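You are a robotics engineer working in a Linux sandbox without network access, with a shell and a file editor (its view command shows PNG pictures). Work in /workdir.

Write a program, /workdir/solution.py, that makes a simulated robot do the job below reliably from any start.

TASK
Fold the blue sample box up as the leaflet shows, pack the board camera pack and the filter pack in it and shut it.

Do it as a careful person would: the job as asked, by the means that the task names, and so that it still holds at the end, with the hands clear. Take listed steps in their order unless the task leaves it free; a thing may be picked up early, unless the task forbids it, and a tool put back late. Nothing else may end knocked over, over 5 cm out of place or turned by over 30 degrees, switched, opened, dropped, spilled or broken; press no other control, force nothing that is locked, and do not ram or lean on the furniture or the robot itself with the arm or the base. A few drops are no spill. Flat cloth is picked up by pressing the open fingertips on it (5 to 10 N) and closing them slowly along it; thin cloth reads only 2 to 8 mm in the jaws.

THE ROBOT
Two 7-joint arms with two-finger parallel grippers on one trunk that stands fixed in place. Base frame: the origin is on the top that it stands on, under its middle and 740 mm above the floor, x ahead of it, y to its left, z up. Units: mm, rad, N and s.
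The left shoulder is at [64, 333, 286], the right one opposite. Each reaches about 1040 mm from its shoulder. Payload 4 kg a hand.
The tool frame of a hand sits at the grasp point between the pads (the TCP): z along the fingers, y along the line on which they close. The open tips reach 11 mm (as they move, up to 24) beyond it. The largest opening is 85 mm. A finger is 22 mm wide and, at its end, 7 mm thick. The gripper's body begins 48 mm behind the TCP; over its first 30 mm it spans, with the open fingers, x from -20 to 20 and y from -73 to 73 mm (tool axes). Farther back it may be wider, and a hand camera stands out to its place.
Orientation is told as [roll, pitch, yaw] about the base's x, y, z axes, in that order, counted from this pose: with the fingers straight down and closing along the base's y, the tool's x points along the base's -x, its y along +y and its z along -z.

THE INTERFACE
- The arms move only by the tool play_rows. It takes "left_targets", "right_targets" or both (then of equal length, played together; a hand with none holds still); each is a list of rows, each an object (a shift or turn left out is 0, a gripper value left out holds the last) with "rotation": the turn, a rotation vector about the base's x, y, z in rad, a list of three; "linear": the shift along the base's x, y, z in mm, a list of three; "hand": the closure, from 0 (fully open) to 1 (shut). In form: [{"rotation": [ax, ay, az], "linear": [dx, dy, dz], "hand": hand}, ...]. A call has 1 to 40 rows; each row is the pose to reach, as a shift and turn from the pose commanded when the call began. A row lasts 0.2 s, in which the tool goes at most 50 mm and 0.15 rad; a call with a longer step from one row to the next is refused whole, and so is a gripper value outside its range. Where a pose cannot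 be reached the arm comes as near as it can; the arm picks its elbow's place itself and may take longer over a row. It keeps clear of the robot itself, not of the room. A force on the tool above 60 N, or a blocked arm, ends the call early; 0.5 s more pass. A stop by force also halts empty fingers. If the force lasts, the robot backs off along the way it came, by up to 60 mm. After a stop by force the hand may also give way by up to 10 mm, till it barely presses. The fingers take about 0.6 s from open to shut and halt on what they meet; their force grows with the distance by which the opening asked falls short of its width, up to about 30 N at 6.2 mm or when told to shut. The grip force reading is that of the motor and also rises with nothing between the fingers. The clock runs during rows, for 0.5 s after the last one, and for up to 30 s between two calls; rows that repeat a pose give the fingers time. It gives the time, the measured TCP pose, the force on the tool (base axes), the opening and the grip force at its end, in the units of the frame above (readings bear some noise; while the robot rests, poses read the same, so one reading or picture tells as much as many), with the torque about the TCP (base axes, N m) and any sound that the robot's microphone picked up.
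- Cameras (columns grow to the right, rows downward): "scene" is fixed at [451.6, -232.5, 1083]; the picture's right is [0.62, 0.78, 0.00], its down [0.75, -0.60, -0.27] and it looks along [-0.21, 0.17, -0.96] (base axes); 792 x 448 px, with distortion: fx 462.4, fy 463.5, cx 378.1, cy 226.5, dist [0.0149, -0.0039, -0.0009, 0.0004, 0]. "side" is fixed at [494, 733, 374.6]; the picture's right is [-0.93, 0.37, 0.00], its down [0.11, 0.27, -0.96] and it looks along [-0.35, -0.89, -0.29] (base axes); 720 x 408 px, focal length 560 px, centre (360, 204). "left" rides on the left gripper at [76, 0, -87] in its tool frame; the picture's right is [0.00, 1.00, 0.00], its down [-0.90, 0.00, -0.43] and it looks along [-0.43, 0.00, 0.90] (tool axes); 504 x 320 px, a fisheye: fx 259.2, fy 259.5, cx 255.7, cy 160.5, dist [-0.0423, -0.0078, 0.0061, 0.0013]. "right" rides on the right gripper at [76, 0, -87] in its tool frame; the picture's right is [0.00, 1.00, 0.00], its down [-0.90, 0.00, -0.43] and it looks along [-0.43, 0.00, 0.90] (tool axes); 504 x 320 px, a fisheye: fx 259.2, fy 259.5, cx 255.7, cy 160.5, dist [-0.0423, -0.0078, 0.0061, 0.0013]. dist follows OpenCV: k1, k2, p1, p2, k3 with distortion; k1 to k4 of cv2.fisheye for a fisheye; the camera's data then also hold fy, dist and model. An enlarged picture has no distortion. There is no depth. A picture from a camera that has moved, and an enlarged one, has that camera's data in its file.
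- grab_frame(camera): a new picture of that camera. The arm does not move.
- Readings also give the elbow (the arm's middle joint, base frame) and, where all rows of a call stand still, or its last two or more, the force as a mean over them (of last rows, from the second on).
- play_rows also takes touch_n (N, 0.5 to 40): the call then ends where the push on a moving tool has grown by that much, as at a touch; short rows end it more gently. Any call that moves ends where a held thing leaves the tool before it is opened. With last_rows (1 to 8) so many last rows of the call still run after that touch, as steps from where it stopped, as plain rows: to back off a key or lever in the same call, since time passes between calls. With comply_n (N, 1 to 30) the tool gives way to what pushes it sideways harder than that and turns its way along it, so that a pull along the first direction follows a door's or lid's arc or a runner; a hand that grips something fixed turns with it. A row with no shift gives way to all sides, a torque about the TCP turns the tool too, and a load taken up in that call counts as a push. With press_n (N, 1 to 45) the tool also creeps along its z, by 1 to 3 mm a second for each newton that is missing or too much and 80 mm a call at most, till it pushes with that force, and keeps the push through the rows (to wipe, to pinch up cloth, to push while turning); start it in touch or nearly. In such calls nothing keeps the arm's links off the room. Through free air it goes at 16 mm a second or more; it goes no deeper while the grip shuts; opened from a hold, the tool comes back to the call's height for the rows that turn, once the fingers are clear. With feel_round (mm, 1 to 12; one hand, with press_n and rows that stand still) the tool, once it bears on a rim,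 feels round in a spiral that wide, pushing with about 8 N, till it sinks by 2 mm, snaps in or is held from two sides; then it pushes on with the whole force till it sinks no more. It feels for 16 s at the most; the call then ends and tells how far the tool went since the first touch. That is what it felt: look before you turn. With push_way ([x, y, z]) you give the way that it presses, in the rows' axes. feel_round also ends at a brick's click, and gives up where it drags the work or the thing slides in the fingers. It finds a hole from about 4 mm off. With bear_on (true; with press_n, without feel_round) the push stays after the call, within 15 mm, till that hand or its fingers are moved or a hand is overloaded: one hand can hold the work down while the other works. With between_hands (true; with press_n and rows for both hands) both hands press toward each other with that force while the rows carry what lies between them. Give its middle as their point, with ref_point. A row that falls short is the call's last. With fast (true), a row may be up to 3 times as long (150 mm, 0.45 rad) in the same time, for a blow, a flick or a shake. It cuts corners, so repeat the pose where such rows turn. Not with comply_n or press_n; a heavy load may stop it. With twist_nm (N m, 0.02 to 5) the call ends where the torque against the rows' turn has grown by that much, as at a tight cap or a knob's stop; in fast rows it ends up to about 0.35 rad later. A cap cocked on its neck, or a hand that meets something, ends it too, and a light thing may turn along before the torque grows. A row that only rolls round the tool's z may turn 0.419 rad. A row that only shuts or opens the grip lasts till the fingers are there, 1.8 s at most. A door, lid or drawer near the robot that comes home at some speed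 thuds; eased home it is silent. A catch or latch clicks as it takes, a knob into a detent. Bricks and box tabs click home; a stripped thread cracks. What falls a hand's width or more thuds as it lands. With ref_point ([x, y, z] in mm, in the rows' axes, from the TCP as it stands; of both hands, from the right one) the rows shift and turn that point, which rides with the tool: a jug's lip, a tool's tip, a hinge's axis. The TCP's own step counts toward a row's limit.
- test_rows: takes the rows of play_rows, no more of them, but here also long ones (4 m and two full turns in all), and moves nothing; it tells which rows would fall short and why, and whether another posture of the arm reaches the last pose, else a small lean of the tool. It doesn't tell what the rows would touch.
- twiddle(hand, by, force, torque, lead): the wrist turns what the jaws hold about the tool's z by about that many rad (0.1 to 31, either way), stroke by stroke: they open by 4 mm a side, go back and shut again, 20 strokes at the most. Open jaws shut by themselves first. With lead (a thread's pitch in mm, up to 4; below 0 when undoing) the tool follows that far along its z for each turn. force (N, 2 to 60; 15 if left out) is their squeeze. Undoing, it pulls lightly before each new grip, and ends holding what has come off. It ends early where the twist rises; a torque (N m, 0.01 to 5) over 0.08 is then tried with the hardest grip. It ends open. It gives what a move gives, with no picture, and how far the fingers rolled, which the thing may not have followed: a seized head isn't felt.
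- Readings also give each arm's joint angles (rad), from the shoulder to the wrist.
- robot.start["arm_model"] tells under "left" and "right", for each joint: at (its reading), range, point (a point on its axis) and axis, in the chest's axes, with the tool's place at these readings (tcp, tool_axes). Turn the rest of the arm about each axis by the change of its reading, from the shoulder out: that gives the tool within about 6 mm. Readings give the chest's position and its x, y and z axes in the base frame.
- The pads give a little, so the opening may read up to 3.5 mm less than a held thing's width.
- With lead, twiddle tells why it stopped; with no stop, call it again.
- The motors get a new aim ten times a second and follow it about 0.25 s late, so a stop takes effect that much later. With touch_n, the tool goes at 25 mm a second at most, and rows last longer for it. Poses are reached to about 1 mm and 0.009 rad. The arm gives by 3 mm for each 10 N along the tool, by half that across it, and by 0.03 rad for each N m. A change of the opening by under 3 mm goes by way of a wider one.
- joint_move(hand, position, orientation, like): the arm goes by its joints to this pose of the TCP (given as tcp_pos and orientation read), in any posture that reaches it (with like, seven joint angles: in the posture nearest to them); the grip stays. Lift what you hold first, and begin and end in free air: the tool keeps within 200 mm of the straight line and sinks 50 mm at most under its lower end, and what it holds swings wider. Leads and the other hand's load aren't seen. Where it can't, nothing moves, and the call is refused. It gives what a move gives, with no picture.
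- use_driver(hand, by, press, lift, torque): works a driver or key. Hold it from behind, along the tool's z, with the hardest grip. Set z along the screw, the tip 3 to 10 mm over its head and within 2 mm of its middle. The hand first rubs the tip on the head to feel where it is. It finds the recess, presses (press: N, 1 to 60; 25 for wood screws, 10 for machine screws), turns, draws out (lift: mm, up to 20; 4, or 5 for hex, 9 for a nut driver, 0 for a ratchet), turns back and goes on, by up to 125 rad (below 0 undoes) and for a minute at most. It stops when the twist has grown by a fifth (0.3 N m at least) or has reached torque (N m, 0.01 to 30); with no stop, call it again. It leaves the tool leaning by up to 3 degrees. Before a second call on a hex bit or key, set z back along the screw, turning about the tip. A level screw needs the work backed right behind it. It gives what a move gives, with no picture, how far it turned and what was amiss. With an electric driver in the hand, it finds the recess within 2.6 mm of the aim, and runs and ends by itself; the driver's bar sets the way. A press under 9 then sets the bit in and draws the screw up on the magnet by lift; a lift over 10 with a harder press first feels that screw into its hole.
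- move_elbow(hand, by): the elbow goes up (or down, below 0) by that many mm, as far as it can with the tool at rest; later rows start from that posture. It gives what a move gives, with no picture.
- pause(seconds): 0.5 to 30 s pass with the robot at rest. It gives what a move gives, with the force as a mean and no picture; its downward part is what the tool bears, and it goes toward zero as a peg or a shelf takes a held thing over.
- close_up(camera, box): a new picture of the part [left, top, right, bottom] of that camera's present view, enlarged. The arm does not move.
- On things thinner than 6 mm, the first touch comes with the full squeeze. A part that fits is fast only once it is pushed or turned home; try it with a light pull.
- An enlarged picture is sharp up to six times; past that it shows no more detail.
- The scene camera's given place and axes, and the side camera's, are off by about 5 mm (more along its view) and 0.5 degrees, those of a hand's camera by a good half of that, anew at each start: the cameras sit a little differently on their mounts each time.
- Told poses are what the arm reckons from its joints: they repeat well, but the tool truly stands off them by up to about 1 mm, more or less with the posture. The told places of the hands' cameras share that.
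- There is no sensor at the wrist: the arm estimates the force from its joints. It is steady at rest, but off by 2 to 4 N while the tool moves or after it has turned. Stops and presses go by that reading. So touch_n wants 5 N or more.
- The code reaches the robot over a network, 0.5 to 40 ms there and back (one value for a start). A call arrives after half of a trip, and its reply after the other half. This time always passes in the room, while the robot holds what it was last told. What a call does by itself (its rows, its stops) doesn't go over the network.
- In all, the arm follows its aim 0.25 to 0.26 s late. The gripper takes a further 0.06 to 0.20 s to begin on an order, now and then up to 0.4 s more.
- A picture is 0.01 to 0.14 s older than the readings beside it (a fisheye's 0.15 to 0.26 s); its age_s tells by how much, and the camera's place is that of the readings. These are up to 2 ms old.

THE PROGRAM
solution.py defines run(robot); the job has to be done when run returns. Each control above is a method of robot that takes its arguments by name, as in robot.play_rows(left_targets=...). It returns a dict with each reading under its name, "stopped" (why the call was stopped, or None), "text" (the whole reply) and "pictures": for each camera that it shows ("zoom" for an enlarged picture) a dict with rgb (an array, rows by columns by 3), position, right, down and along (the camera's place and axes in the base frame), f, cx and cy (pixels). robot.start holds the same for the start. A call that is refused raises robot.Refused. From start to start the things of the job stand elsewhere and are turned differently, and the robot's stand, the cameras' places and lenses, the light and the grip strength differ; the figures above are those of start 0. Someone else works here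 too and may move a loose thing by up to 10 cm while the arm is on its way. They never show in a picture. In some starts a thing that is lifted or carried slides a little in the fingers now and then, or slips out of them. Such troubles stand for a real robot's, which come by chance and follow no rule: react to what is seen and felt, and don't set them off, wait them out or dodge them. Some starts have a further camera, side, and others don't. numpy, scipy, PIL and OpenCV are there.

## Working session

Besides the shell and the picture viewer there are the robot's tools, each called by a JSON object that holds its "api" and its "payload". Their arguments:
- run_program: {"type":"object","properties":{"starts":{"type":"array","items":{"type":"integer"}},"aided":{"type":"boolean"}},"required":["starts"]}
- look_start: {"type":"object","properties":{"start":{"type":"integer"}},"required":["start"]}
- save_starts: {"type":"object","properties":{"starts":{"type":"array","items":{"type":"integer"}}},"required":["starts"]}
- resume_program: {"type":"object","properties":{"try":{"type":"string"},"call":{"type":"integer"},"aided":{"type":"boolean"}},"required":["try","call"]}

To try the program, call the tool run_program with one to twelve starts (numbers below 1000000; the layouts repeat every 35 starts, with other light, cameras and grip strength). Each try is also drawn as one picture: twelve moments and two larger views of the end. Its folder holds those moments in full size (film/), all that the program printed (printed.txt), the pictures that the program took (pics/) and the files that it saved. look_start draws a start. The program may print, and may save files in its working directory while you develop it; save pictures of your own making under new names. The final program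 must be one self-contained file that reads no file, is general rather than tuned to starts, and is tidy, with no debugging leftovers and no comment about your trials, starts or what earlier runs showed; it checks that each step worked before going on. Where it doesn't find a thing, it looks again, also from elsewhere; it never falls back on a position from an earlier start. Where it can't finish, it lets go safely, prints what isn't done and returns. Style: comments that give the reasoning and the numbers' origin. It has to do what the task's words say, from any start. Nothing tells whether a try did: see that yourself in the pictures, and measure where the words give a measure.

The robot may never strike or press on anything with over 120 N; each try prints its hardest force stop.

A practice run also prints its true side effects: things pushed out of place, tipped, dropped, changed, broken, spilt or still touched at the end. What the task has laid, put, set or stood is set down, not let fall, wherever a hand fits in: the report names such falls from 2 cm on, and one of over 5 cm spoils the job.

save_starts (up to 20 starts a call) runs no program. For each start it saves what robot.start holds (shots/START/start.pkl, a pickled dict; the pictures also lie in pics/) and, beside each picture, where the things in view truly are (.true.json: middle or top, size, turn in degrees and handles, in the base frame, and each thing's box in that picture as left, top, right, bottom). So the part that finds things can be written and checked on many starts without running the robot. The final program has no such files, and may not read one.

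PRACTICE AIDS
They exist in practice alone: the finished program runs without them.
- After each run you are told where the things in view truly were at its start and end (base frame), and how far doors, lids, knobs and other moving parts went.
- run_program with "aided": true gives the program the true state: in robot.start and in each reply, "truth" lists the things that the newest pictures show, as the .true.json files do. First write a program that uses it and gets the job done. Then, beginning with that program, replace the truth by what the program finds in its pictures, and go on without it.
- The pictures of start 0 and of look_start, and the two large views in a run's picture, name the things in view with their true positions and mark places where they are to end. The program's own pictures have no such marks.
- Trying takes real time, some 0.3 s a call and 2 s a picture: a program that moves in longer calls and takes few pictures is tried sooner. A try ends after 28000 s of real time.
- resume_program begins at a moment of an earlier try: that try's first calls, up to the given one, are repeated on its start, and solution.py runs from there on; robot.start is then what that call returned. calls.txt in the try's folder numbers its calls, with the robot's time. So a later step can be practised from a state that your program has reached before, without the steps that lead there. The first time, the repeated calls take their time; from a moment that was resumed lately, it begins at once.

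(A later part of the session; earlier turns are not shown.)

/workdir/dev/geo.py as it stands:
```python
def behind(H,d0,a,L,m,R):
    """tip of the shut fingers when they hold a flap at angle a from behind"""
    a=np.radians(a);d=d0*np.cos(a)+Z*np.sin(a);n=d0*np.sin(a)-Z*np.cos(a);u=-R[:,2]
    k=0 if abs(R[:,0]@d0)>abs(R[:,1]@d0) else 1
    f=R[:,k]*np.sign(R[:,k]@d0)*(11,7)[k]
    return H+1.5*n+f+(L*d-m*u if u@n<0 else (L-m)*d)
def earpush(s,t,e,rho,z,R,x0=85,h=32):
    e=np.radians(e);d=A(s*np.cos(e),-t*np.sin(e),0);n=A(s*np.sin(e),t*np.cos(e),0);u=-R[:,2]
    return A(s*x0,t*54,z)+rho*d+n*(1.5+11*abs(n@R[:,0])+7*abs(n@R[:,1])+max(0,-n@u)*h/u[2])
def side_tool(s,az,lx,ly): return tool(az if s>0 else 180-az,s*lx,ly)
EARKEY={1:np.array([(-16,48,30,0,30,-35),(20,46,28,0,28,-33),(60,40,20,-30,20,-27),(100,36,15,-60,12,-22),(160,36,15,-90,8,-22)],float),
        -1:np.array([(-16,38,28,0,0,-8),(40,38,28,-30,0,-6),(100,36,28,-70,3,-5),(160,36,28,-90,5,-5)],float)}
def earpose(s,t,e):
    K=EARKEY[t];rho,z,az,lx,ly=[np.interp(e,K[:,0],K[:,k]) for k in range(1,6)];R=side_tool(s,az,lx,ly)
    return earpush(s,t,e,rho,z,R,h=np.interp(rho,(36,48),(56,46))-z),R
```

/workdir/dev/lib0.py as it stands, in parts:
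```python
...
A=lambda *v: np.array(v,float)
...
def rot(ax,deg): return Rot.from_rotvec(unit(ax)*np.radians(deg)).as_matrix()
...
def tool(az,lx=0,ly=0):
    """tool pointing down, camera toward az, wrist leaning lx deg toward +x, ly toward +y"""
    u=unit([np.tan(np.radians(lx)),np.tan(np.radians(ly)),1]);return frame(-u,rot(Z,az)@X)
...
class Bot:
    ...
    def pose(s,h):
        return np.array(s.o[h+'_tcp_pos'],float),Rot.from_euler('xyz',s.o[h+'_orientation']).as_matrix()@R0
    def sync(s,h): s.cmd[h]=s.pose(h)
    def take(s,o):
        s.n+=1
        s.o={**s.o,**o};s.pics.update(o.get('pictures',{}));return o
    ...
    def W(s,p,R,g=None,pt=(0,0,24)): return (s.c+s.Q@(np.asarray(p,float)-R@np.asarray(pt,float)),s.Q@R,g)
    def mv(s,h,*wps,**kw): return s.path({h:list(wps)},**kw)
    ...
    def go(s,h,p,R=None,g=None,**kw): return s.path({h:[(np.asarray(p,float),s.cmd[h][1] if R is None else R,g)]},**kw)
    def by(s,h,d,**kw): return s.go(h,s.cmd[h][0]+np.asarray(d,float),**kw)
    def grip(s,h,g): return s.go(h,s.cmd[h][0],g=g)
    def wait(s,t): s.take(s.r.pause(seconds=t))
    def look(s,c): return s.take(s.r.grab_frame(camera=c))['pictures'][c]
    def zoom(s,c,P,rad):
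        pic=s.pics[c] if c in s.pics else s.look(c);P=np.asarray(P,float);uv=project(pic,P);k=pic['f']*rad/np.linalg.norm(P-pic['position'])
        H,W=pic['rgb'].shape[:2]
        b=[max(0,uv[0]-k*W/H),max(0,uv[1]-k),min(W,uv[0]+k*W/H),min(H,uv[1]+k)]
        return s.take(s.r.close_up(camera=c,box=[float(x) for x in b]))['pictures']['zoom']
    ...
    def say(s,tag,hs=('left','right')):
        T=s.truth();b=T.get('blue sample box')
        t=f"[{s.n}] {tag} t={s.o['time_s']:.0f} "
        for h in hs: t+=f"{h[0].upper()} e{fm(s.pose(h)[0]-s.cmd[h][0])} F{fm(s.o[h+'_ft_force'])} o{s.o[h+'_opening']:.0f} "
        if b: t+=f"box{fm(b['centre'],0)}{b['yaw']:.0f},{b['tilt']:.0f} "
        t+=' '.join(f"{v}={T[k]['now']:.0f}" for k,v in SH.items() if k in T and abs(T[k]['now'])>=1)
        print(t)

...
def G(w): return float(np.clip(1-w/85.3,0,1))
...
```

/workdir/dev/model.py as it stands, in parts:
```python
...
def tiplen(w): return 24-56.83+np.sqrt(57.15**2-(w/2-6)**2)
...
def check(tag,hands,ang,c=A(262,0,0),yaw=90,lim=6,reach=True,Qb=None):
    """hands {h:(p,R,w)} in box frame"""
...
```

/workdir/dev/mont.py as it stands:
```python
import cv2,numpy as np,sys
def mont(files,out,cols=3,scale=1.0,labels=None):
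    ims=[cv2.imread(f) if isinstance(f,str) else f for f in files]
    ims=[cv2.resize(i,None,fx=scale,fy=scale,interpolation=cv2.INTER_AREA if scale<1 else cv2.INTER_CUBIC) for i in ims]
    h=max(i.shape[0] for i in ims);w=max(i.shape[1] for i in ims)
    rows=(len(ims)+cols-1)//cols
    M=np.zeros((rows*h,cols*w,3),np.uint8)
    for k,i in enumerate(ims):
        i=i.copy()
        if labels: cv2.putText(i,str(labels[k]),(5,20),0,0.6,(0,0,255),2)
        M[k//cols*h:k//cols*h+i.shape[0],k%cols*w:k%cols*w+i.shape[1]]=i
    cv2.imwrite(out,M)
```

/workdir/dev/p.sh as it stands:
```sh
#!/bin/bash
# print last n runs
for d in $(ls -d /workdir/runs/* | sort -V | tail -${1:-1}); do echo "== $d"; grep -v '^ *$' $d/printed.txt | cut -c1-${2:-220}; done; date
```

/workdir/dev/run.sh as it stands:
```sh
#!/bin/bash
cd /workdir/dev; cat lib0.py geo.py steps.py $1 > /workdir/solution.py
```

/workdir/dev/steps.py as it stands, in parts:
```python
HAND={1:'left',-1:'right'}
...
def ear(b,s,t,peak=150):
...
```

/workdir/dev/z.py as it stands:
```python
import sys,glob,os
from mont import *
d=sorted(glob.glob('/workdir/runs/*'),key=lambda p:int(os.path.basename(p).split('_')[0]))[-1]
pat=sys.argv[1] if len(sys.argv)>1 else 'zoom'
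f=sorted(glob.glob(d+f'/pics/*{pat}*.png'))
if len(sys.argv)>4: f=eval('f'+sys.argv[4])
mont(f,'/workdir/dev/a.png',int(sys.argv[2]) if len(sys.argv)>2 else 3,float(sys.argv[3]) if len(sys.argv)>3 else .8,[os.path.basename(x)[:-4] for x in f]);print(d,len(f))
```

View /workdir/dev/a.png

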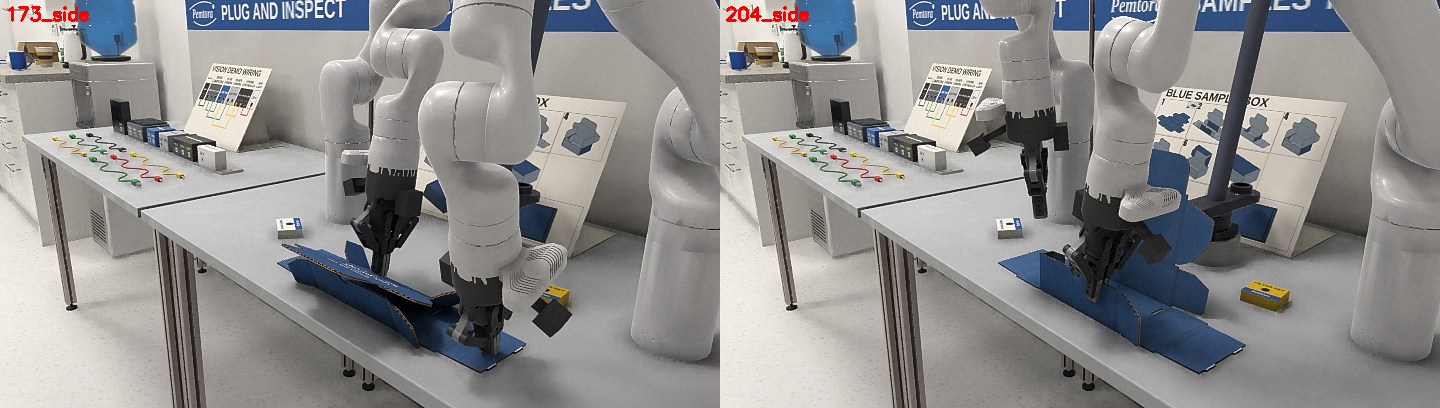

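```bash
cd /workdir/runs/025_start32; tail -n 92 calls.txt | cut -c1-110
```

```text
79 268.6 s play_rows
80 269.3 s play_rows
81 270.9 s play_rows
82 272.6 s play_rows
83 277.1 s play_rows
84 277.8 s play_rows
85 282.3 s pause
86 283.0 s play_rows
87 287.5 s pause
88 288.2 s play_rows
89 292.7 s pause
90 295.4 s play_rows
91 296.5 s play_rows
92 298.0 s play_rows
93 299.3 s play_rows
94 302.0 s play_rows
95 302.9 s play_rows
96 302.9 s grab_frame
97 304.0 s play_rows
98 304.0 s grab_frame
99 305.6 s play_rows
100 305.6 s grab_frame
101 307.1 s play_rows
102 307.1 s grab_frame
103 307.1 s grab_frame
104 307.1 s grab_frame
105 310.4 s play_rows
106 310.5 s grab_frame
107 311.2 s play_rows
108 312.3 s play_rows
109 313.0 s play_rows
110 316.6 s play_rows
111 317.6 s play_rows
112 318.7 s play_rows
113 320.4 s play_rows
114 324.6 s play_rows
115 324.6 s grab_frame
116 331.1 s pause
117 331.1 s grab_frame
118 333.2 s play_rows
119 333.9 s play_rows
120 337.2 s play_rows
121 340.7 s play_rows
122 342.2 s play_rows
123 342.2 s grab_frame
124 343.4 s play_rows
125 344.3 s play_rows
126 345.8 s play_rows
127 347.4 s play_rows
128 348.6 s play_rows
129 350.5 s play_rows
130 355.3 s play_rows
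131 355.3 s grab_frame
132 358.5 s play_rows
133 358.5 s grab_frame
134 360.6 s play_rows
135 362.1 s play_rows
136 364.2 s play_rows
137 370.7 s pause
138 370.7 s grab_frame
139 370.8 s grab_frame
140 373.9 s play_rows
141 375.3 s play_rows
142 375.3 s grab_frame
143 379.6 s play_rows
144 381.7 s play_rows
145 383.6 s play_rows
146 390.1 s pause
147 392.2 s play_rows
148 393.3 s play_rows
149 393.3 s grab_frame
150 394.8 s play_rows
151 396.1 s play_rows
152 398.2 s play_rows
153 399.4 s play_rows
154 401.9 s play_rows
155 404.2 s play_rows
156 404.2 s grab_frame
157 407.7 s play_rows
158 414.2 s pause
159 414.2 s grab_frame
160 416.7 s play_rows
161 417.8 s play_rows
162 420.1 s play_rows
163 422.1 s play_rows
164 422.1 s grab_frame
165 424.6 s play_rows
166 431.1 s pause
167 431.1 s grab_frame
168 433.2 s play_rows
169 434.3 s play_rows
170 434.3 s grab_frame
```

```bash
cd /workdir/dev; cat > t2.py <<'E'
from model import *
exec(open('geo.py').read())
def T(tip,R,w): return (np.asarray(tip,float)-R@A(0,0,tiplen(w)),R,w)
base=dict(F=90,B=87,rfe=90,lfe=87,rbe=90,lbe=85)
for s in (1,-1):
  me,ho=('left','right') if s>0 else ('right','left');n='r' if s>0 else 'l'
  H=T([-s*45,-54,35],side_tool(-s,0,14,0),3) if s>0 else T([85,-8,33],side_tool(1,-90,0,-14),9)
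  ang=dict(base)
  if s<0: ang.update(ro=90,rt=90,ri=90)
  if s>0: check('holdopen',{ho:T([-s*45,-54,35],side_tool(-s,0,14,0),40)},ang)
  R=side_tool(s,-90,0,-14);w=50
  def P(x,z,w=50): return T([s*(x+7+w/2),-4,z],R,w)
  for a in (27,60,90):
    x=88+131*np.cos(np.radians(a));z=131*np.sin(np.radians(a))-15
    check(f'A{a}',{me:P(x+1.5,z),ho:H},{**ang,n+'o':a})
  check('B45',{me:P(88-45*.707+1,63+45*.707+1),ho:H},{**ang,n+'o':90,n+'t':45})
  check('B90',{me:P(36,65),ho:H},{**ang,n+'o':90,n+'t':90})
  check('C',{me:P(36,32),ho:H},{**ang,n+'o':90,n+'t':90,n+'i':42})
  check('D',{me:P(73,30,10),ho:H},{**ang,n+'o':90,n+'t':90,n+'i':90})
  for th in (25,45):
    Rr=rot(Y,s*th);o=A(s*88,0,0);Qb=(Rr,o-Rr@o)
    check(f'roll{th}',{ho:(Rr@H[0]+Qb[1],Rr@H[1],H[2])},{**ang,n+'o':th},Qb=Qb)
E
python3 t2.py
```

```text
holdopen R wd335 xmax379 q5-7 (-0.6 0.3 -1.7) el(240 -215 649) 
A27 L wd311 xmax398 q5-7 (-0.0 0.6 -0.3) el(252 299 659) finger/ri=1 | R wd335 xmax379 q5-7 (-0.6 0.3 -1.7) el(238 -216 650) finger/F=-0 | HH=175
A60 L wd346 xmax398 q5-7 (-0.2 0.8 -0.3) el(191 268 681) finger/ri=1 | R wd335 xmax379 q5-7 (-0.6 0.3 -1.7) el(238 -216 650) finger/F=-0 | HH=124
A90 L wd385 xmax398 q5-7 (-0.2 0.9 -0.5) el(183 241 678) finger/ri=-0 | R wd335 xmax379 q5-7 (-0.6 0.3 -1.7) el(238 -216 650) finger/F=-0 | HH=65
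B45 L wd396 xmax398 q5-7 (-0.2 0.9 -0.5) el(199 213 665) finger/ri=-1 | R wd335 xmax379 q5-7 (-0.6 0.3 -1.7) el(238 -216 650) finger/F=-0 | HH=28
B90 L wd400 xmax398 q5-7 (-0.3 0.8 -0.5) el(218 186 648) finger/ri=-1 | R wd335 xmax379 q5-7 (-0.6 0.3 -1.7) el(238 -216 650) finger/F=-0 | HH=4
C L wd394 xmax398 q5-7 (-0.3 0.7 -0.5) el(240 170 631) finger/ri=-1 | R wd335 xmax379 q5-7 (-0.6 0.3 -1.7) el(238 -216 650) finger/F=-0 | HH=33
D L wd383 xmax399 q5-7 (-0.3 0.7 -0.5) el(242 180 635) finger/ro=0 link/ro=3 finger/rt=-0 link/rt=2 finger/ri=-0 link/ri=2 | R wd335 xmax379 q5-7 (-0.6 0.3 -1.7) el(238 -216 650) finger/F=-0 | HH=49
roll25 R wd473 xmax379 q5-7 (0.1 0.9 -2.6) el(188 -137 637) finger/F=-0
roll45 R wd592 xmax379 q5-7 (0.2 1.5 -2.7) el(186 -45 568) finger/F=-0
A27 R wd311 xmax398 q5-7 (-0.0 0.6 -0.3) el(252 -299 659) finger/li=1 | L wd387 xmax403 q5-7 (-0.3 0.7 -0.5) el(241 182 635) finger/ro=-0 link/ro=4 finger/rt=-1 link/rt=4 finger/ri=-1 link/ri=4 | HH=193
A60 R wd346 xmax398 q5-7 (-0.2 0.8 -0.3) el(191 -268 681) finger/li=1 | L wd387 xmax403 q5-7 (-0.3 0.7 -0.5) el(241 182 635) finger/ro=-0 link/ro=4 finger/rt=-1 link/rt=4 finger/ri=-1 link/ri=4 | HH=154
A90 R wd385 xmax398 q5-7 (-0.2 0.9 -0.5) el(183 -240 678) finger/li=-0 | L wd387 xmax403 q5-7 (-0.3 0.7 -0.5) el(241 182 635) finger/ro=-0 link/ro=4 finger/rt=-1 link/rt=4 finger/ri=-1 link/ri=4 | HH=93
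B45 R wd396 xmax398 q5-7 (-0.2 0.9 -0.5) el(199 -213 665) finger/li=-1 | L wd387 xmax403 q5-7 (-0.3 0.7 -0.5) el(241 182 635) finger/ro=-0 link/ro=4 finger/rt=-1 link/rt=4 finger/ri=-1 link/ri=4 | HH=59
B90 R wd400 xmax398 q5-7 (-0.3 0.8 -0.5) el(218 -185 648) finger/li=-1 | L wd387 xmax403 q5-7 (-0.3 0.7 -0.5) el(241 182 635) finger/ro=-0 link/ro=4 finger/rt=-1 link/rt=4 finger/ri=-1 link/ri=4 | HH=31
C R wd394 xmax398 q5-7 (-0.3 0.7 -0.5) el(240 -170 631) finger/li=0 | L wd387 xmax403 q5-7 (-0.3 0.7 -0.5) el(241 182 635) finger/ro=-0 link/ro=4 finger/rt=-1 link/rt=4 finger/ri=-1 link/ri=4 | HH=23
D R wd383 xmax399 q5-7 (-0.3 0.7 -0.5) el(242 -180 635) finger/lfe=1 finger/lbe=-1 finger/lo=0 link/lo=3 finger/lt=-0 link/lt=2 finger/li=-0 link/li=2 | L wd387 xmax403 q5-7 (-0.3 0.7 -0.5) el(241 182 635) finger/ro=-0 link/ro=4 finger/rt=-1 link/rt=4 finger/ri=-1 link/ri=4 | HH=45
roll25 L wd516 xmax403 q5-7 (0.0 1.3 -1.0) el(221 112 607) finger/ro=-0 link/ro=4 finger/rt=-0 link/rt=4 finger/ri=-1 link/ri=4
roll45 L wd627 xmax403 q5-7 (0.1 1.9 -1.2) el(220 25 527) finger/ro=-0 link/ro=4 finger/rt=-0 link/rt=4 finger/ri=-1 link/ri=4
```

```bash
cd /workdir/dev; cat >> steps.py <<'E'
def WT(b,tip,R,w,g=None): return b.W(tip,R,g,pt=(0,0,tiplen(w)))
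def hold_front2(b,s):
    h=HAND[s];R=side_tool(s,0,20,0);p=A(s*46,-54,35)
    b.mv(h,b.W(p-80*R[:,2],R,G(45)),b.W(p,R));b.grip(h,1);b.say('hold',[h]);return b.cmd[h]
def nudge(b,s):
    h=HAND[s];R=side_tool(s,0,0,8)
    P=lambda a:b.W(behind(A(s*97,54,1.5),Y,a,154,20,R),R,1)
    p=behind(A(s*97,54,1.5),Y,70,154,20,R)
    b.mv(h,b.W([s*190,20,200],R,1),b.W(p+A(s*80,0,0),R),P(70));b.mv(h,P(80),P(90),P(96),v=80);b.look('scene');b.say('nudged',[h])
    b.mv(h,P(80),P(70),b.W(p+A(s*80,0,0),R),b.W([s*190,20,200],R,1));b.look('scene');b.say('after',[])
def roll(b,h,s,top=45):
    p0,R0_=b.cmd[h];o=b.c+b.Q@A(s*88,0,0)
    def P(th): Rr=rot(b.Q@Y,s*th);return (o+Rr@(p0-o),Rr@R0_)
    b.mv(h,*[P(t) for t in range(5,top+1,5)],v=100);b.wait(4);b.look('scene');b.look('side');b.say('rolled',[h])
    b.mv(h,*[P(t) for t in range(top-5,-1,-5)],v=100);b.look('scene');b.say('unrolled',[h])
def side(b,s):
    h=HAND[s];R=side_tool(s,-90,0,-14)
    def P(x,z,w=50,g=None): return WT(b,[s*(x+7+w/2),-4,z],R,w,g)
    def Pa(a): a=np.radians(a);return P(89.5+131*np.cos(a),max(8,131*np.sin(a)-15))
    b.mv(h,P(235,130,g=G(50)),P(235,10));b.say('flap at',[h])
    b.mv(h,*[Pa(a) for a in range(10,91,10)],v=120);b.look('scene');b.say('A90',[h])
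    def Pb(a): a=np.radians(a);r=np.interp(a,(0,np.pi/2),(53,50));return P(88-r*np.sin(a)+1.5*np.cos(a),63+r*np.cos(a)+1.5*np.sin(a))
    b.mv(h,*[Pb(a) for a in range(10,51,10)],v=60);b.look('scene');b.say('B50',[h])
    b.mv(h,*[Pb(a) for a in range(60,91,10)],v=60);b.look('scene');b.look('side');b.say('B90',[h])
    b.mv(h,P(36,55),P(36,32),v=40);b.look('scene');b.look('side');b.say('C',[h])
    b.mv(h,*[P(84-w,30,w,G(w)) for w in (45,40,35,30,25,20,15)],v=40);b.look('scene');b.say('D',[h])
    b.mv(h,P(73,30,10,1));b.look('scene');b.look('side');b.say('E',[h])
E
cat > e15.py <<'E'
def run(robot):
    b=Bot(robot);W=b.W
    b.grip('left',G(45));p,R=b.cmd['left'];b.go('left',p-80*R[:,2]);b.mv('left',W([200,-40,170],tool(0)))
    hold_front2(b,-1)
    ear(b,1,1);ear(b,1,-1);nudge(b,1)
    b.mv('left',W([300,-40,300],tool(-90,0,-14)))
    roll(b,'right',1)
    side(b,1)
    print(' '*3000)
E
./run.sh e15.py
```

```text
(no output)
```

{"api": "resume_program", "payload": {"try": "025_start32", "call": 170, "aided": true}}

```text
start 32: the program ran to its end; ended at 513 s after 49 calls; force stops 0; side effects: sample box front is still touched; sample box right side is still touched; sample box right inner is still touched; picture: runs/026_start32/film.png
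truly, at the start (base frame, mm): blue sample box middle [251.0, -30.0, 2.0], turned 104.0 degrees; board camera pack middle [208.0, -333.0, 10.0], turned -120.0 degrees; blue sample box inside top [247.0, -31.0, 3.0], turned 104.0 degrees; filter pack middle [81.0, 159.0, 9.0], turned 98.0 degrees; blue sample box front wall middle [333.0, -10.0, 2.0], turned to 0.0 degrees (shut 90.0, open 0.0); blue sample box right front ear middle [307.0, 95.0, 2.0], turned to -0.0 degrees (shut 90.0, open 0.0); blue sample box left front ear middle [357.0, -116.0, 2.0], turned to -0.0 degrees (shut 90.0, open 0.0)
truly, at the end (base frame, mm): blue sample box middle [263.0, 0.0, 2.0], turned 90.0 degrees; board camera pack middle [208.0, -333.0, 10.0], turned -120.0 degrees; blue sample box inside top [259.0, 0.0, 3.0], turned 90.0 degrees; filter pack middle [81.0, 159.0, 9.0], turned 98.0 degrees; blue sample box right wall top middle [263.0, 85.0, 64.0], turned to 70.1 degrees (shut 90.0, open 0.0); blue sample box right inner wall middle [263.0, 82.0, 35.0], turned to 109.9 degrees (shut 90.0, open 0.0); blue sample box right outer wall middle [263.0, 89.0, 32.0], turned to 90.0 degrees (shut 90.0, open 0.0); blue sample box right front ear middle [293.0, 85.0, 31.0], turned to 89.5 degrees (shut 90.0, open 0.0); blue sample box right back ear middle [229.0, 86.0, 33.0], turned to 89.5 degrees (shut 90.0, open 0.0); blue sample box left front ear middle [293.0, -86.0, 31.0], turned to 87.1 degrees (shut 90.0, open 0.0); blue sample box front wall middle [317.0, 0.0, 32.0], turned to 89.9 degrees (shut 90.0, open 0.0); blue sample box right lid wing middle [198.0, 100.0, 115.0], turned to 0.9 degrees (shut 90.0, open 0.0); blue sample box left back ear middle [229.0, -87.0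, 33.0], turned to 83.0 degrees (shut 90.0, open 0.0); blue sample box left outer wall middle [262.0, -119.0, 2.0], turned to 0.5 degrees (shut 90.0, open 0.0); blue sample box back wall middle [205.0, 1.0, 32.0], turned to 83.9 degrees (shut 90.0, open 0.0); blue sample box left wall top middle [262.0, -152.0, 2.0], turned to 0.0 degrees (shut 90.0, open 0.0)
truly, parts that move: blue sample box front wall turns from 90 (shut) to 0 (open) degrees: 0 at the start, 0 to 148.5 on the way, 89.9 at the end; blue sample box right front ear turns from 90 (shut) to 0 (open) degrees: -0 at the start, -27.8 to 146.7 on the way, 89.5 at the end; blue sample box left front ear turns from 90 (shut) to 0 (open) degrees: -0 at the start, -27.8 to 150 on the way, 87.1 at the end; blue sample box right outer wall turns from 90 (shut) to 0 (open) degrees: 0 at the start, 0 to 90.4 on the way, 90 at the end; blue sample box right wall top turns from 90 (shut) to 0 (open) degrees: -0 at the start, -0.3 to 88.9 on the way, 70.1 at the end; blue sample box right inner wall turns from 90 (shut) to 0 (open) degrees: -0 at the start, -0 to 109.9 on the way, 109.9 at the end; blue sample box right back ear turns from 90 (shut) to 0 (open) degrees: 0 at the start, -38.9 to 143.8 on the way, 89.5 at the end; blue sample box back wall turns from 90 (shut) to 0 (open) degrees: 48.7 at the start, 38.3 to 151.2 on the way, 83.9 at the end
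```

```bash
cd /workdir/dev; ./p.sh 1; python3 z.py side 2 1.0
```

```text
== /workdir/runs/026_start32
[5] hold t=442 R e(0.0 -0.1 0.4) F(0.6 -0.2 -0.5) o3 box(262 0 2)90,0 F=89 B=78 rfe=-13 lfe=87 lbe=83 lw=1
[6] ear at t=445 L e(-2.5 1.6 -0.3) F(-2.5 7.2 -0.5) o0 box(263 -4 2)91,0 F=90 B=84 lfe=87 rbe=-20 lbe=83 lw=1
[8] ear44 t=447 L e(-0.2 0.2 -0.8) F(-2.3 3.8 0.2) o0 box(262 -1 2)90,0 F=90 B=89 rfe=-13 lfe=87 rbe=44 lbe=83
[11] earpeak t=457 L e(-0.3 -0.1 -0.1) F(-2.2 0.9 0.6) o0 box(262 -1 2)90,0 F=89 B=80 rfe=-13 lfe=87 rbe=144 lbe=83
[13] ear rest t=461 box(262 0 2)90,0 F=90 B=80 rfe=-13 lfe=87 rbe=84 lbe=83
[14] ear at t=463 L e(0.2 0.8 -0.8) F(-1.2 -1.2 1.2) o0 box(262 0 2)90,0 F=90 B=80 rfe=-13 lfe=87 rbe=84 lbe=83 lw=1
[16] ear44 t=465 L e(-0.4 -0.4 -0.7) F(1.3 0.8 1.1) o0 box(261 -1 2)91,0 F=89 B=80 rfe=41 lfe=87 rbe=84 lbe=83
[19] earpeak t=474 L e(-0.8 -0.0 -0.7) F(-4.3 0.5 0.3) o0 box(263 0 2)90,0 F=90 B=80 rfe=146 lfe=87 rbe=84 lbe=83
[21] ear rest t=477 box(262 0 2)90,0 F=90 B=80 rfe=86 lfe=87 rbe=84 lbe=83 lw=1
[24] nudged t=485 L e(-0.1 0.2 0.2) F(-3.7 -0.8 0.8) o0 box(263 0 2)90,1 F=90 B=93 rfe=86 lfe=87 rbe=84 lbe=83 L=5 rw=1 lw=1
[26] after t=487 box(262 0 2)90,0 F=90 B=88 rfe=86 lfe=87 rbe=84 lbe=83 L=1 rw=1 lw=1
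[31] rolled t=497 R e(0.5 0.4 0.4) F(0.7 1.5 2.1) o3 box(262 27 64)90,44 F=90 B=86 rfe=85 lfe=87 rbe=84 lbe=83 ro=44 L=1 lw=1
[33] unrolled t=500 R e(0.2 -0.1 0.8) F(1.2 0.2 2.1) o3 box(262 0 2)90,0 F=90 B=84 rfe=85 lfe=87 rbe=84 lbe=83 ro=21 L=1 lw=1
[34] flap at t=502 L e(-0.7 -0.5 -0.3) F(-2.9 0.4 1.2) o50 box(262 0 2)90,0 F=90 B=84 rfe=85 lfe=87 lbe=83 ro=21 rt=1 ri=1 L=1 lw=1
[36] A90 t=505 L e(-1.0 -0.4 -0.4) F(-3.1 2.5 0.2) o50 box(262 0 2)90,0 F=90 B=83 rfe=89 lfe=87 rbe=89 lbe=83 ro=87 rt=7 ri=6 rw=1
[38] B50 t=506 L e(-0.7 0.3 0.1) F(-3.6 4.1 3.0) o50 box(262 0 2)90,0 F=90 rfe=90 lfe=87 rbe=90 lbe=83 ro=90 rt=37 ri=14 L=1 rw=1
[41] B90 t=508 L e(-0.2 -0.3 -0.0) F(-3.4 0.9 3.0) o50 box(262 0 2)90,0 F=90 B=83 rfe=90 lfe=87 rbe=90 lbe=83 ro=90 rt=82 ri=12 L=1 rw=1
[44] C t=509 L e(-0.4 -0.4 0.3) F(-3.1 -1.5 3.8) o50 box(262 0 2)90,0 F=90 B=84 rfe=90 lfe=87 rbe=90 lbe=83 ro=90 rt=89 ri=42 rw=1
[46] D t=512 L e(0.2 -0.5 0.0) F(-3.8 -2.3 3.3) o17 box(263 1 2)90,0 F=90 B=84 rfe=89 lfe=87 rbe=89 lbe=83 ro=89 rt=81 ri=87
[49] E t=513 L e(0.0 0.5 1.0) F(-4.7 -1.1 3.6) o9 box(263 0 2)90,0 F=90 B=84 rfe=90 lfe=87 rbe=90 lbe=83 ro=90 rt=70 ri=110
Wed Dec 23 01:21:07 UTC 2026
/workdir/runs/026_start32 5
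```

View /workdir/dev/a.png

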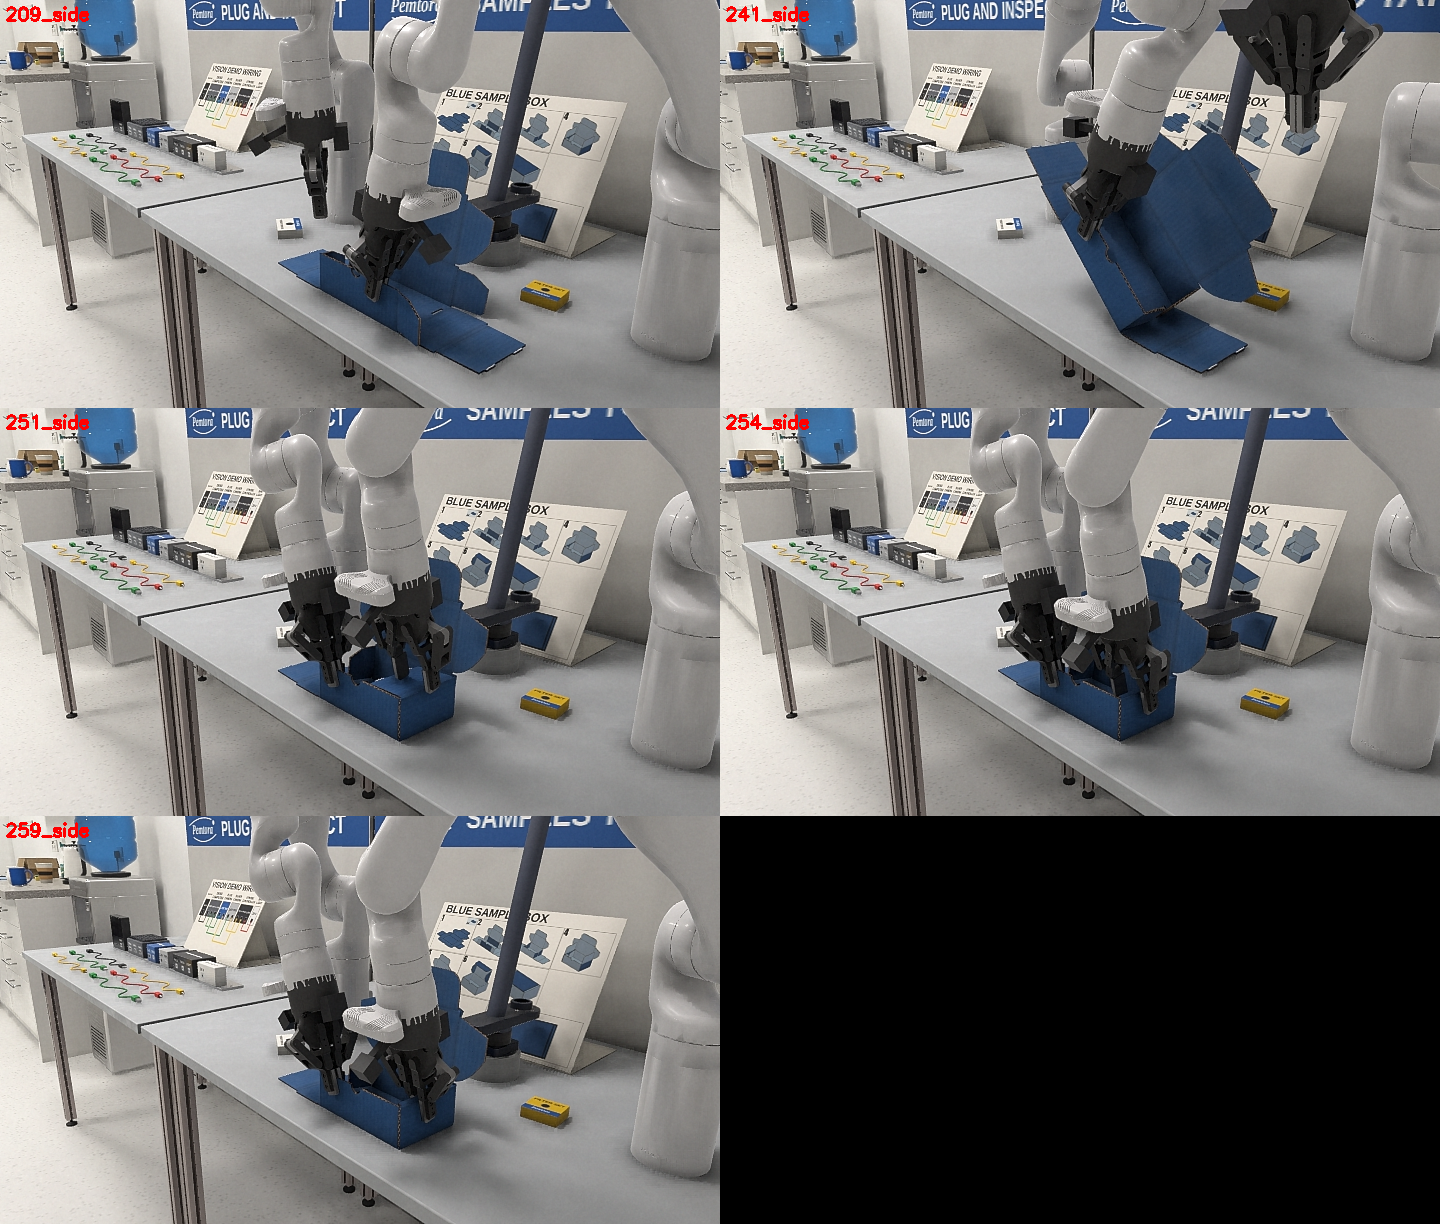

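```bash
cd /workdir/dev
cat > e16.py <<'E'
def run(robot):
    b=Bot(robot);W=b.W;h='left'
    print(b.o['text'][:1500])
    b.by(h,[0,0,-3],v=10);b.look('scene');b.say('down3',[h])
    b.grip(h,G(11));b.wait(1);b.look('scene');b.say('o11',[h])
    b.grip(h,G(16));b.wait(1);b.look('scene');b.say('o16',[h])
    b.grip(h,G(30));b.wait(1);b.look('scene');b.say('o30',[h]);b.look('left')
    b.by(h,[0,0,60]);b.look('scene');b.say('up',[h]);b.look('left');b.look('right');b.zoom('side',[262,85,30],90)
    print(' '*3000)
E
./run.sh e16.py
```

```text
(no output)
```

{"api": "resume_program", "payload": {"try": "026_start32", "call": 219, "aided": true}}

```text
start 32: the program ran to its end; ended at 523 s after 17 calls; force stops 0; side effects: sample box front is still touched; picture: runs/027_start32/film.png
truly, at the start (base frame, mm): blue sample box middle [251.0, -30.0, 2.0], turned 104.0 degrees; board camera pack middle [208.0, -333.0, 10.0], turned -120.0 degrees; blue sample box inside top [247.0, -31.0, 3.0], turned 104.0 degrees; filter pack middle [81.0, 159.0, 9.0], turned 98.0 degrees; blue sample box front wall middle [333.0, -10.0, 2.0], turned to 0.0 degrees (shut 90.0, open 0.0); blue sample box right front ear middle [307.0, 95.0, 2.0], turned to -0.0 degrees (shut 90.0, open 0.0); blue sample box left front ear middle [357.0, -116.0, 2.0], turned to -0.0 degrees (shut 90.0, open 0.0)
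truly, at the end (base frame, mm): blue sample box middle [262.0, 0.0, 2.0], turned 90.0 degrees; board camera pack middle [208.0, -333.0, 10.0], turned -120.0 degrees; blue sample box inside top [258.0, 0.0, 3.0], turned 90.0 degrees; filter pack middle [81.0, 159.0, 9.0], turned 98.0 degrees; blue sample box right wall top middle [262.0, 85.0, 64.0], turned to 72.2 degrees (shut 90.0, open 0.0); blue sample box left front ear middle [293.0, -86.0, 31.0], turned to 87.1 degrees (shut 90.0, open 0.0); blue sample box front wall middle [317.0, 0.0, 32.0], turned to 89.7 degrees (shut 90.0, open 0.0); blue sample box right lid wing middle [197.0, 100.0, 115.0], turned to 0.9 degrees (shut 90.0, open 0.0); blue sample box right inner wall middle [262.0, 82.0, 35.0], turned to 106.8 degrees (shut 90.0, open 0.0); blue sample box right outer wall middle [262.0, 89.0, 32.0], turned to 89.8 degrees (shut 90.0, open 0.0); blue sample box right front ear middle [293.0, 85.0, 31.0], turned to 89.5 degrees (shut 90.0, open 0.0); blue sample box left back ear middle [229.0, -87.0, 33.0], turned to 83.0 degrees (shut 90.0, open 0.0); blue sample box left outer wall middle [262.0, -119.0, 2.0], turned to 0.5 degrees (shut 90.0, open 0.0); blue sample box lid middle [197.0, 0.0, 114.0], turned to 0.7 degrees (shut 90.0, open 0.0); blue sample box back wall middle [205.0, 0.0, 32.0], turned to 83.8 degrees (shut 90.0, open 0.0); blue sample box left wall top middle [262.0, -153.0, 2.0], turned to 0.0 degrees (shut 90.0, open 0.0)
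truly, parts that move: blue sample box front wall turns from 90 (shut) to 0 (open) degrees: 0 at the start, 0 to 90.4 on the way, 89.7 at the end; blue sample box right front ear turns from 90 (shut) to 0 (open) degrees: -0 at the start, -12.7 to 146.7 on the way, 89.5 at the end; blue sample box left front ear turns from 90 (shut) to 0 (open) degrees: -0 at the start, -0 to 87.3 on the way, 87.1 at the end; blue sample box right outer wall turns from 90 (shut) to 0 (open) degrees: 0.1 at the start, 0.1 to 90.4 on the way, 89.8 at the end; blue sample box left lid wing turns from 90 (shut) to 0 (open) degrees: 1.1 at the start, 1.1 to 1.1 on the way, 1.1 at the end; blue sample box left back ear turns from 90 (shut) to 0 (open) degrees: 83.1 at the start, 83 to 83.1 on the way, 83 at the end; blue sample box back wall turns from 90 (shut) to 0 (open) degrees: 78 at the start, 77.7 to 92.6 on the way, 83.8 at the end; blue sample box left outer wall turns from 90 (shut) to 0 (open) degrees: 0 at the start, 0 to 0.6 on the way, 0.5 at the end
```

```bash
cd /workdir/dev; ./p.sh 1
```

```text
== /workdir/runs/027_start32
taken
[2] down3 t=514 L e(0.1 -0.1 2.9) F(-5.1 1.2 11.1) o9 box(263 0 2)90,0 F=90 B=84 rfe=90 lfe=87 rbe=90 lbe=83 ro=90 rt=70 ri=110
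[5] o11 t=517 L e(0.0 0.2 2.9) F(-3.6 -1.0 0.3) o11 box(262 1 2)90,0 F=90 B=84 rfe=90 lfe=87 rbe=90 lbe=83 ro=90 rt=72 ri=107
[8] o16 t=519 L e(0.0 0.2 2.8) F(-3.7 -0.1 0.1) o16 box(262 0 2)90,0 F=90 B=84 rfe=90 lfe=87 rbe=90 lbe=83 ro=90 rt=72 ri=107
[11] o30 t=522 L e(0.1 0.2 2.8) F(-3.7 0.5 -0.3) o30 box(262 0 2)90,0 F=90 B=84 rfe=90 lfe=87 rbe=90 lbe=83 ro=90 rt=72 ri=107
[14] up t=523 L e(0.0 -0.7 -1.3) F(-3.6 0.9 -0.6) o30 box(262 0 2)90,0 F=90 B=84 rfe=90 lfe=87 lbe=83 ro=90 rt=72 ri=107
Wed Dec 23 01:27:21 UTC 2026
```

```bash
cd /workdir/dev; ls /workdir/runs/027_start32/pics/*.png; python3 - <<'E'
from mont import *
import glob
f=sorted(glob.glob('/workdir/runs/027_start32/pics/*.png'))
f=[x for x in f if 'scene' not in x and 'side' not in x][-4:]
mont(f,'a.png',2,1.3,[x[-14:] for x in f])
E
grep -h '>>' /workdir/runs/*/printed.txt | cut -c1-100 | sort | uniq -c | sort -rn | head -20
```

```text
/workdir/runs/027_start32/pics/263_side.png
/workdir/runs/027_start32/pics/265_scene.png
/workdir/runs/027_start32/pics/268_scene.png
/workdir/runs/027_start32/pics/271_scene.png
/workdir/runs/027_start32/pics/274_scene.png
/workdir/runs/027_start32/pics/275_left.png
/workdir/runs/027_start32/pics/277_scene.png
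/workdir/runs/027_start32/pics/278_left.png
/workdir/runs/027_start32/pics/279_right.png
/workdir/runs/027_start32/pics/280_zoom.png
     45    >> stops so far: 1, the hardest at 60 N
      3    >> stops so far: 1, the hardest at 60 N | stopped in row 10 (left hand): the force on the tool ch
      3    >> stopped in row 13 (left hand): the force on the tool changed by as much as was asked; the comm
      3    >> right hand out of reach, approached as far as the arm can: row 1 (row 1: joint 4, 7 at its end
      2    >> stopped in row 12 (left hand): the force on the tool changed by as much as was asked; the comm
      1    >> stops so far: 1, the hardest at 60 N | stopped in row 3 (left hand): the force on the tool pas
      1    >> stops so far: 1, the hardest at 60 N | stopped in row 13 (left hand): the force on the tool ch
      1    >> stops so far: 1, the hardest at 60 N | stopped in row 12 (left hand): the force on the tool ch
      1    >> stops so far: 1, the hardest at 60 N | stopped in row 11 (left hand): the force on the tool ch
      1    >> stopped in row 5 (left hand): the force on the tool passed its limit at 65 N (the readings are
      1    >> stopped in row 18 (left hand): the force on the tool changed by as much as was asked; the comm
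      1    >> stopped in row 17 (left hand): the force on the tool passed its limit at 65 N (the readings ar
      1    >> stopped in row 17 (left hand): the force on the tool passed its limit at 60 N (the readings ar
      1    >> stopped in row 11 (left hand): the force on the tool passed its limit at 60 N (the readings ar
      1    >> right hand out of reach, approached as far as the arm can: row 7 (row 7: joint 4, 7 at its end
      1    >> right hand out of reach, approached as far as the arm can: row 18 (row 18: joint 4 at its end 
      1    >> right hand out of reach, approached as far as the arm can: row 14 (row 14: the arm would meet 
      1    >> right hand out of reach, approached as far as the arm can: row 13 (row 13: the arm would meet 
      1    >> left hand out of reach, approached as far as the arm can: row 12 (row 12: the arm would meet t
      1    >> left hand out of reach, approached as far as the arm can: row 1 (row 1: the arm would meet the
```

View /workdir/dev/a.png

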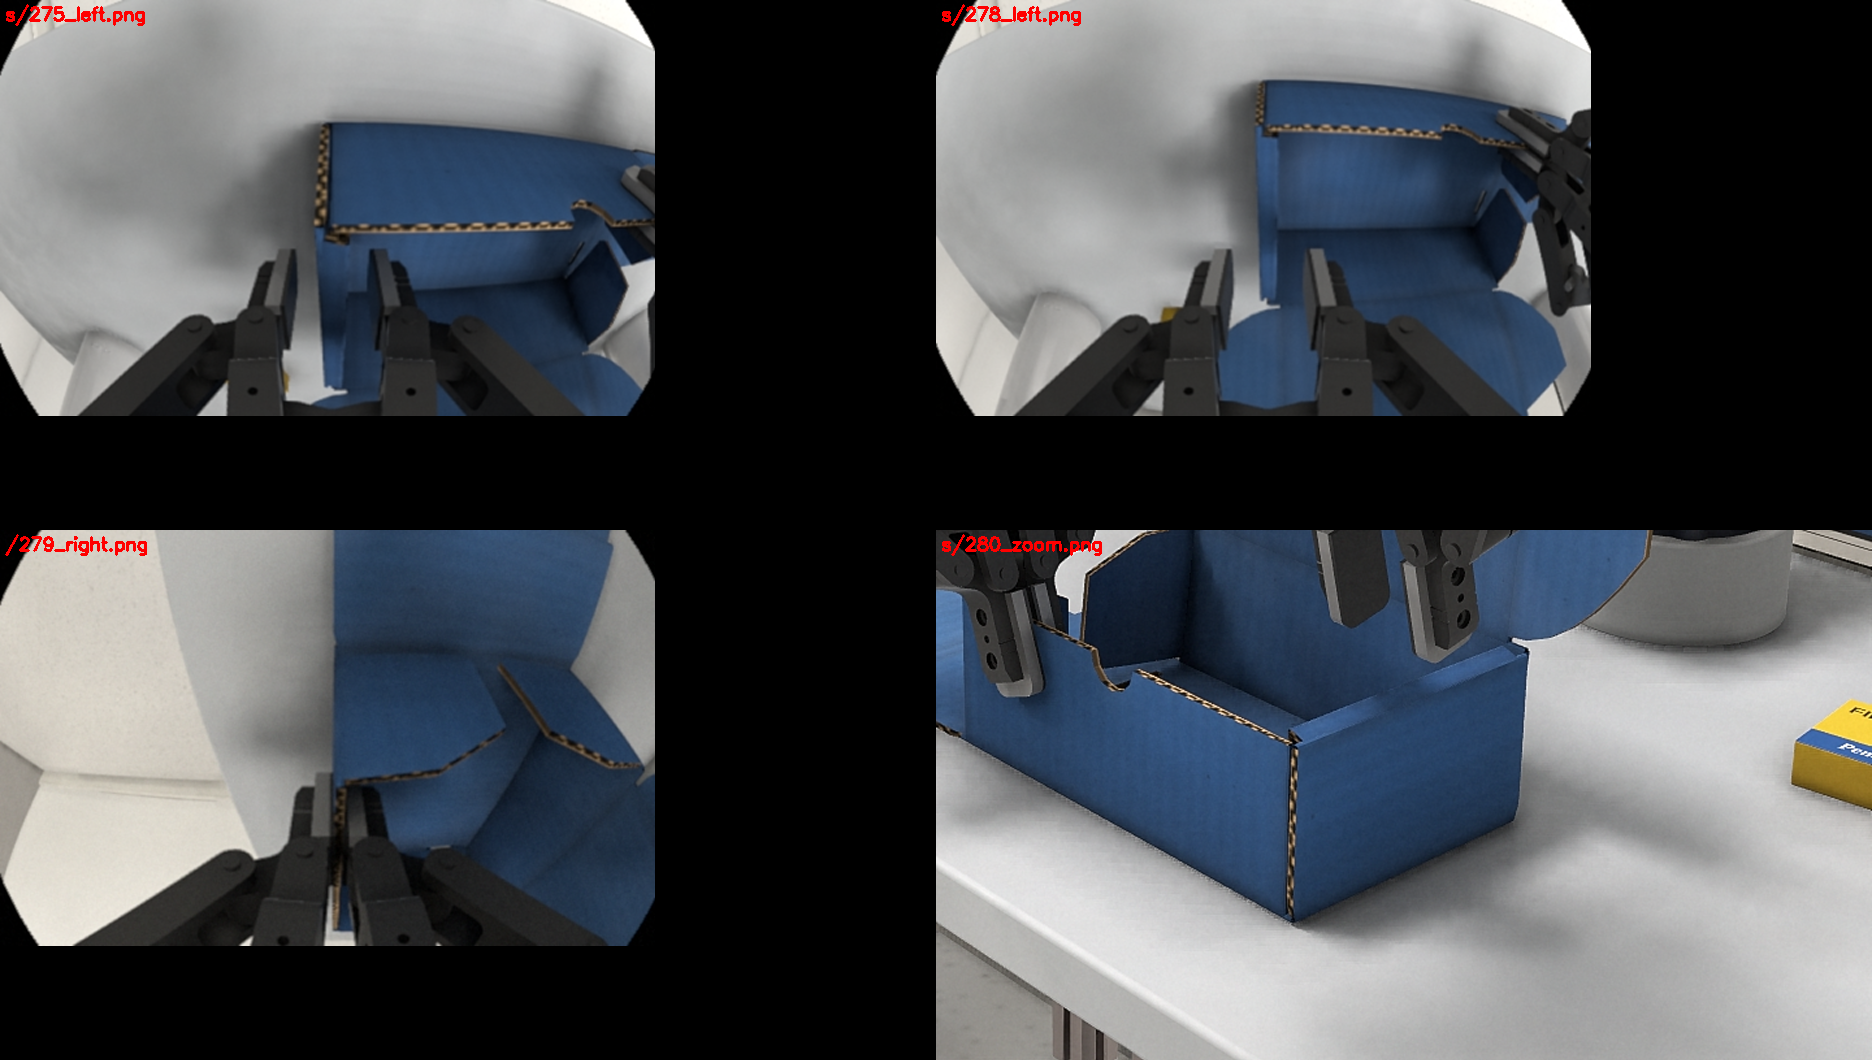

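```bash
cd /workdir/dev; cat > e17.py <<'E'
def run(robot):
    b=Bot(robot);W=b.W;h='left';R=side_tool(1,-90,0,-14)
    b.mv(h,W([83,0,80],R,1),W([83,0,70],R));
    b.by(h,[0,0,-10],touch_n=5,v=15);print(b.Q.T@(b.pose(h)[0]+24*b.pose(h)[1][:,2]-b.c));b.look('scene');b.say('touch',[h])
    for k in range(3):
        o=robot.play_rows(left_targets=[{'linear':[0,0,-2.5]}]*3);print({k:v for k,v in o.items() if not k.startswith(('left','right','chest'))} if k==0 else o['text'][-200:]);b.take(o);b.sync(h);b.look('scene');b.say('down',[h])
    b.by(h,[0,0,30]);b.look('scene');b.say('up',[h]);b.wait(5);b.say('later',[h])
    print(' '*3000)
E
./run.sh e17.py
```

```text
(no output)
```

{"api": "resume_program", "payload": {"try": "027_start32", "call": 236, "aided": true}}

```text
start 32: the program ran to its end; ended at 535 s after 12 calls; force stops 0; side effects: sample box front is still touched; picture: runs/028_start32/film.png
truly, at the start (base frame, mm): blue sample box middle [251.0, -30.0, 2.0], turned 104.0 degrees; board camera pack middle [208.0, -333.0, 10.0], turned -120.0 degrees; blue sample box inside top [247.0, -31.0, 3.0], turned 104.0 degrees; filter pack middle [81.0, 159.0, 9.0], turned 98.0 degrees; blue sample box front wall middle [333.0, -10.0, 2.0], turned to 0.0 degrees (shut 90.0, open 0.0); blue sample box right front ear middle [307.0, 95.0, 2.0], turned to -0.0 degrees (shut 90.0, open 0.0); blue sample box left front ear middle [357.0, -116.0, 2.0], turned to -0.0 degrees (shut 90.0, open 0.0)
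truly, at the end (base frame, mm): blue sample box middle [262.0, 0.0, 2.0], turned 90.0 degrees; board camera pack middle [208.0, -333.0, 10.0], turned -120.0 degrees; blue sample box inside top [258.0, 0.0, 3.0], turned 90.0 degrees; filter pack middle [81.0, 159.0, 9.0], turned 98.0 degrees; blue sample box left front ear middle [293.0, -86.0, 31.0], turned to 87.1 degrees (shut 90.0, open 0.0); blue sample box right wall top middle [262.0, 85.0, 63.0], turned to 83.4 degrees (shut 90.0, open 0.0); blue sample box front wall middle [317.0, 0.0, 32.0], turned to 89.7 degrees (shut 90.0, open 0.0); blue sample box right lid wing middle [197.0, 100.0, 115.0], turned to 0.9 degrees (shut 90.0, open 0.0); blue sample box right inner wall middle [262.0, 82.0, 33.0], turned to 95.8 degrees (shut 90.0, open 0.0); blue sample box right outer wall middle [262.0, 89.0, 32.0], turned to 89.6 degrees (shut 90.0, open 0.0); blue sample box right front ear middle [293.0, 85.0, 31.0], turned to 89.5 degrees (shut 90.0, open 0.0); blue sample box left back ear middle [229.0, -88.0, 33.0], turned to 83.0 degrees (shut 90.0, open 0.0); blue sample box left outer wall middle [262.0, -119.0, 2.0], turned to 0.5 degrees (shut 90.0, open 0.0); blue sample box lid middle [197.0, 0.0, 114.0], turned to 0.7 degrees (shut 90.0, open 0.0); blue sample box back wall middle [205.0, 0.0, 32.0], turned to 83.8 degrees (shut 90.0, open 0.0); blue sample box left wall top middle [262.0, -153.0, 2.0], turned to 0.0 degrees (shut 90.0, open 0.0)
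truly, parts that move: blue sample box front wall turns from 90 (shut) to 0 (open) degrees: 0 at the start, 0 to 89.9 on the way, 89.7 at the end; blue sample box right front ear turns from 90 (shut) to 0 (open) degrees: -0 at the start, -0 to 90 on the way, 89.5 at the end; blue sample box left front ear turns from 90 (shut) to 0 (open) degrees: -0 at the start, -0 to 87.1 on the way, 87.1 at the end; blue sample box right wall top turns from 90 (shut) to 0 (open) degrees: 70.1 at the start, 70.1 to 83.9 on the way, 83.4 at the end; blue sample box right inner wall turns from 90 (shut) to 0 (open) degrees: 109.9 at the start, 95.8 to 109.9 on the way, 95.8 at the end; blue sample box right outer wall turns from 90 (shut) to 0 (open) degrees: 90 at the start, 89.5 to 90.4 on the way, 89.6 at the end; blue sample box right lid wing turns from 90 (shut) to 0 (open) degrees: 0.9 at the start, 0.9 to 0.9 on the way, 0.9 at the end; blue sample box left back ear turns from 90 (shut) to 0 (open) degrees: 83 at the start, 83 to 83 on the way, 83 at the end
```

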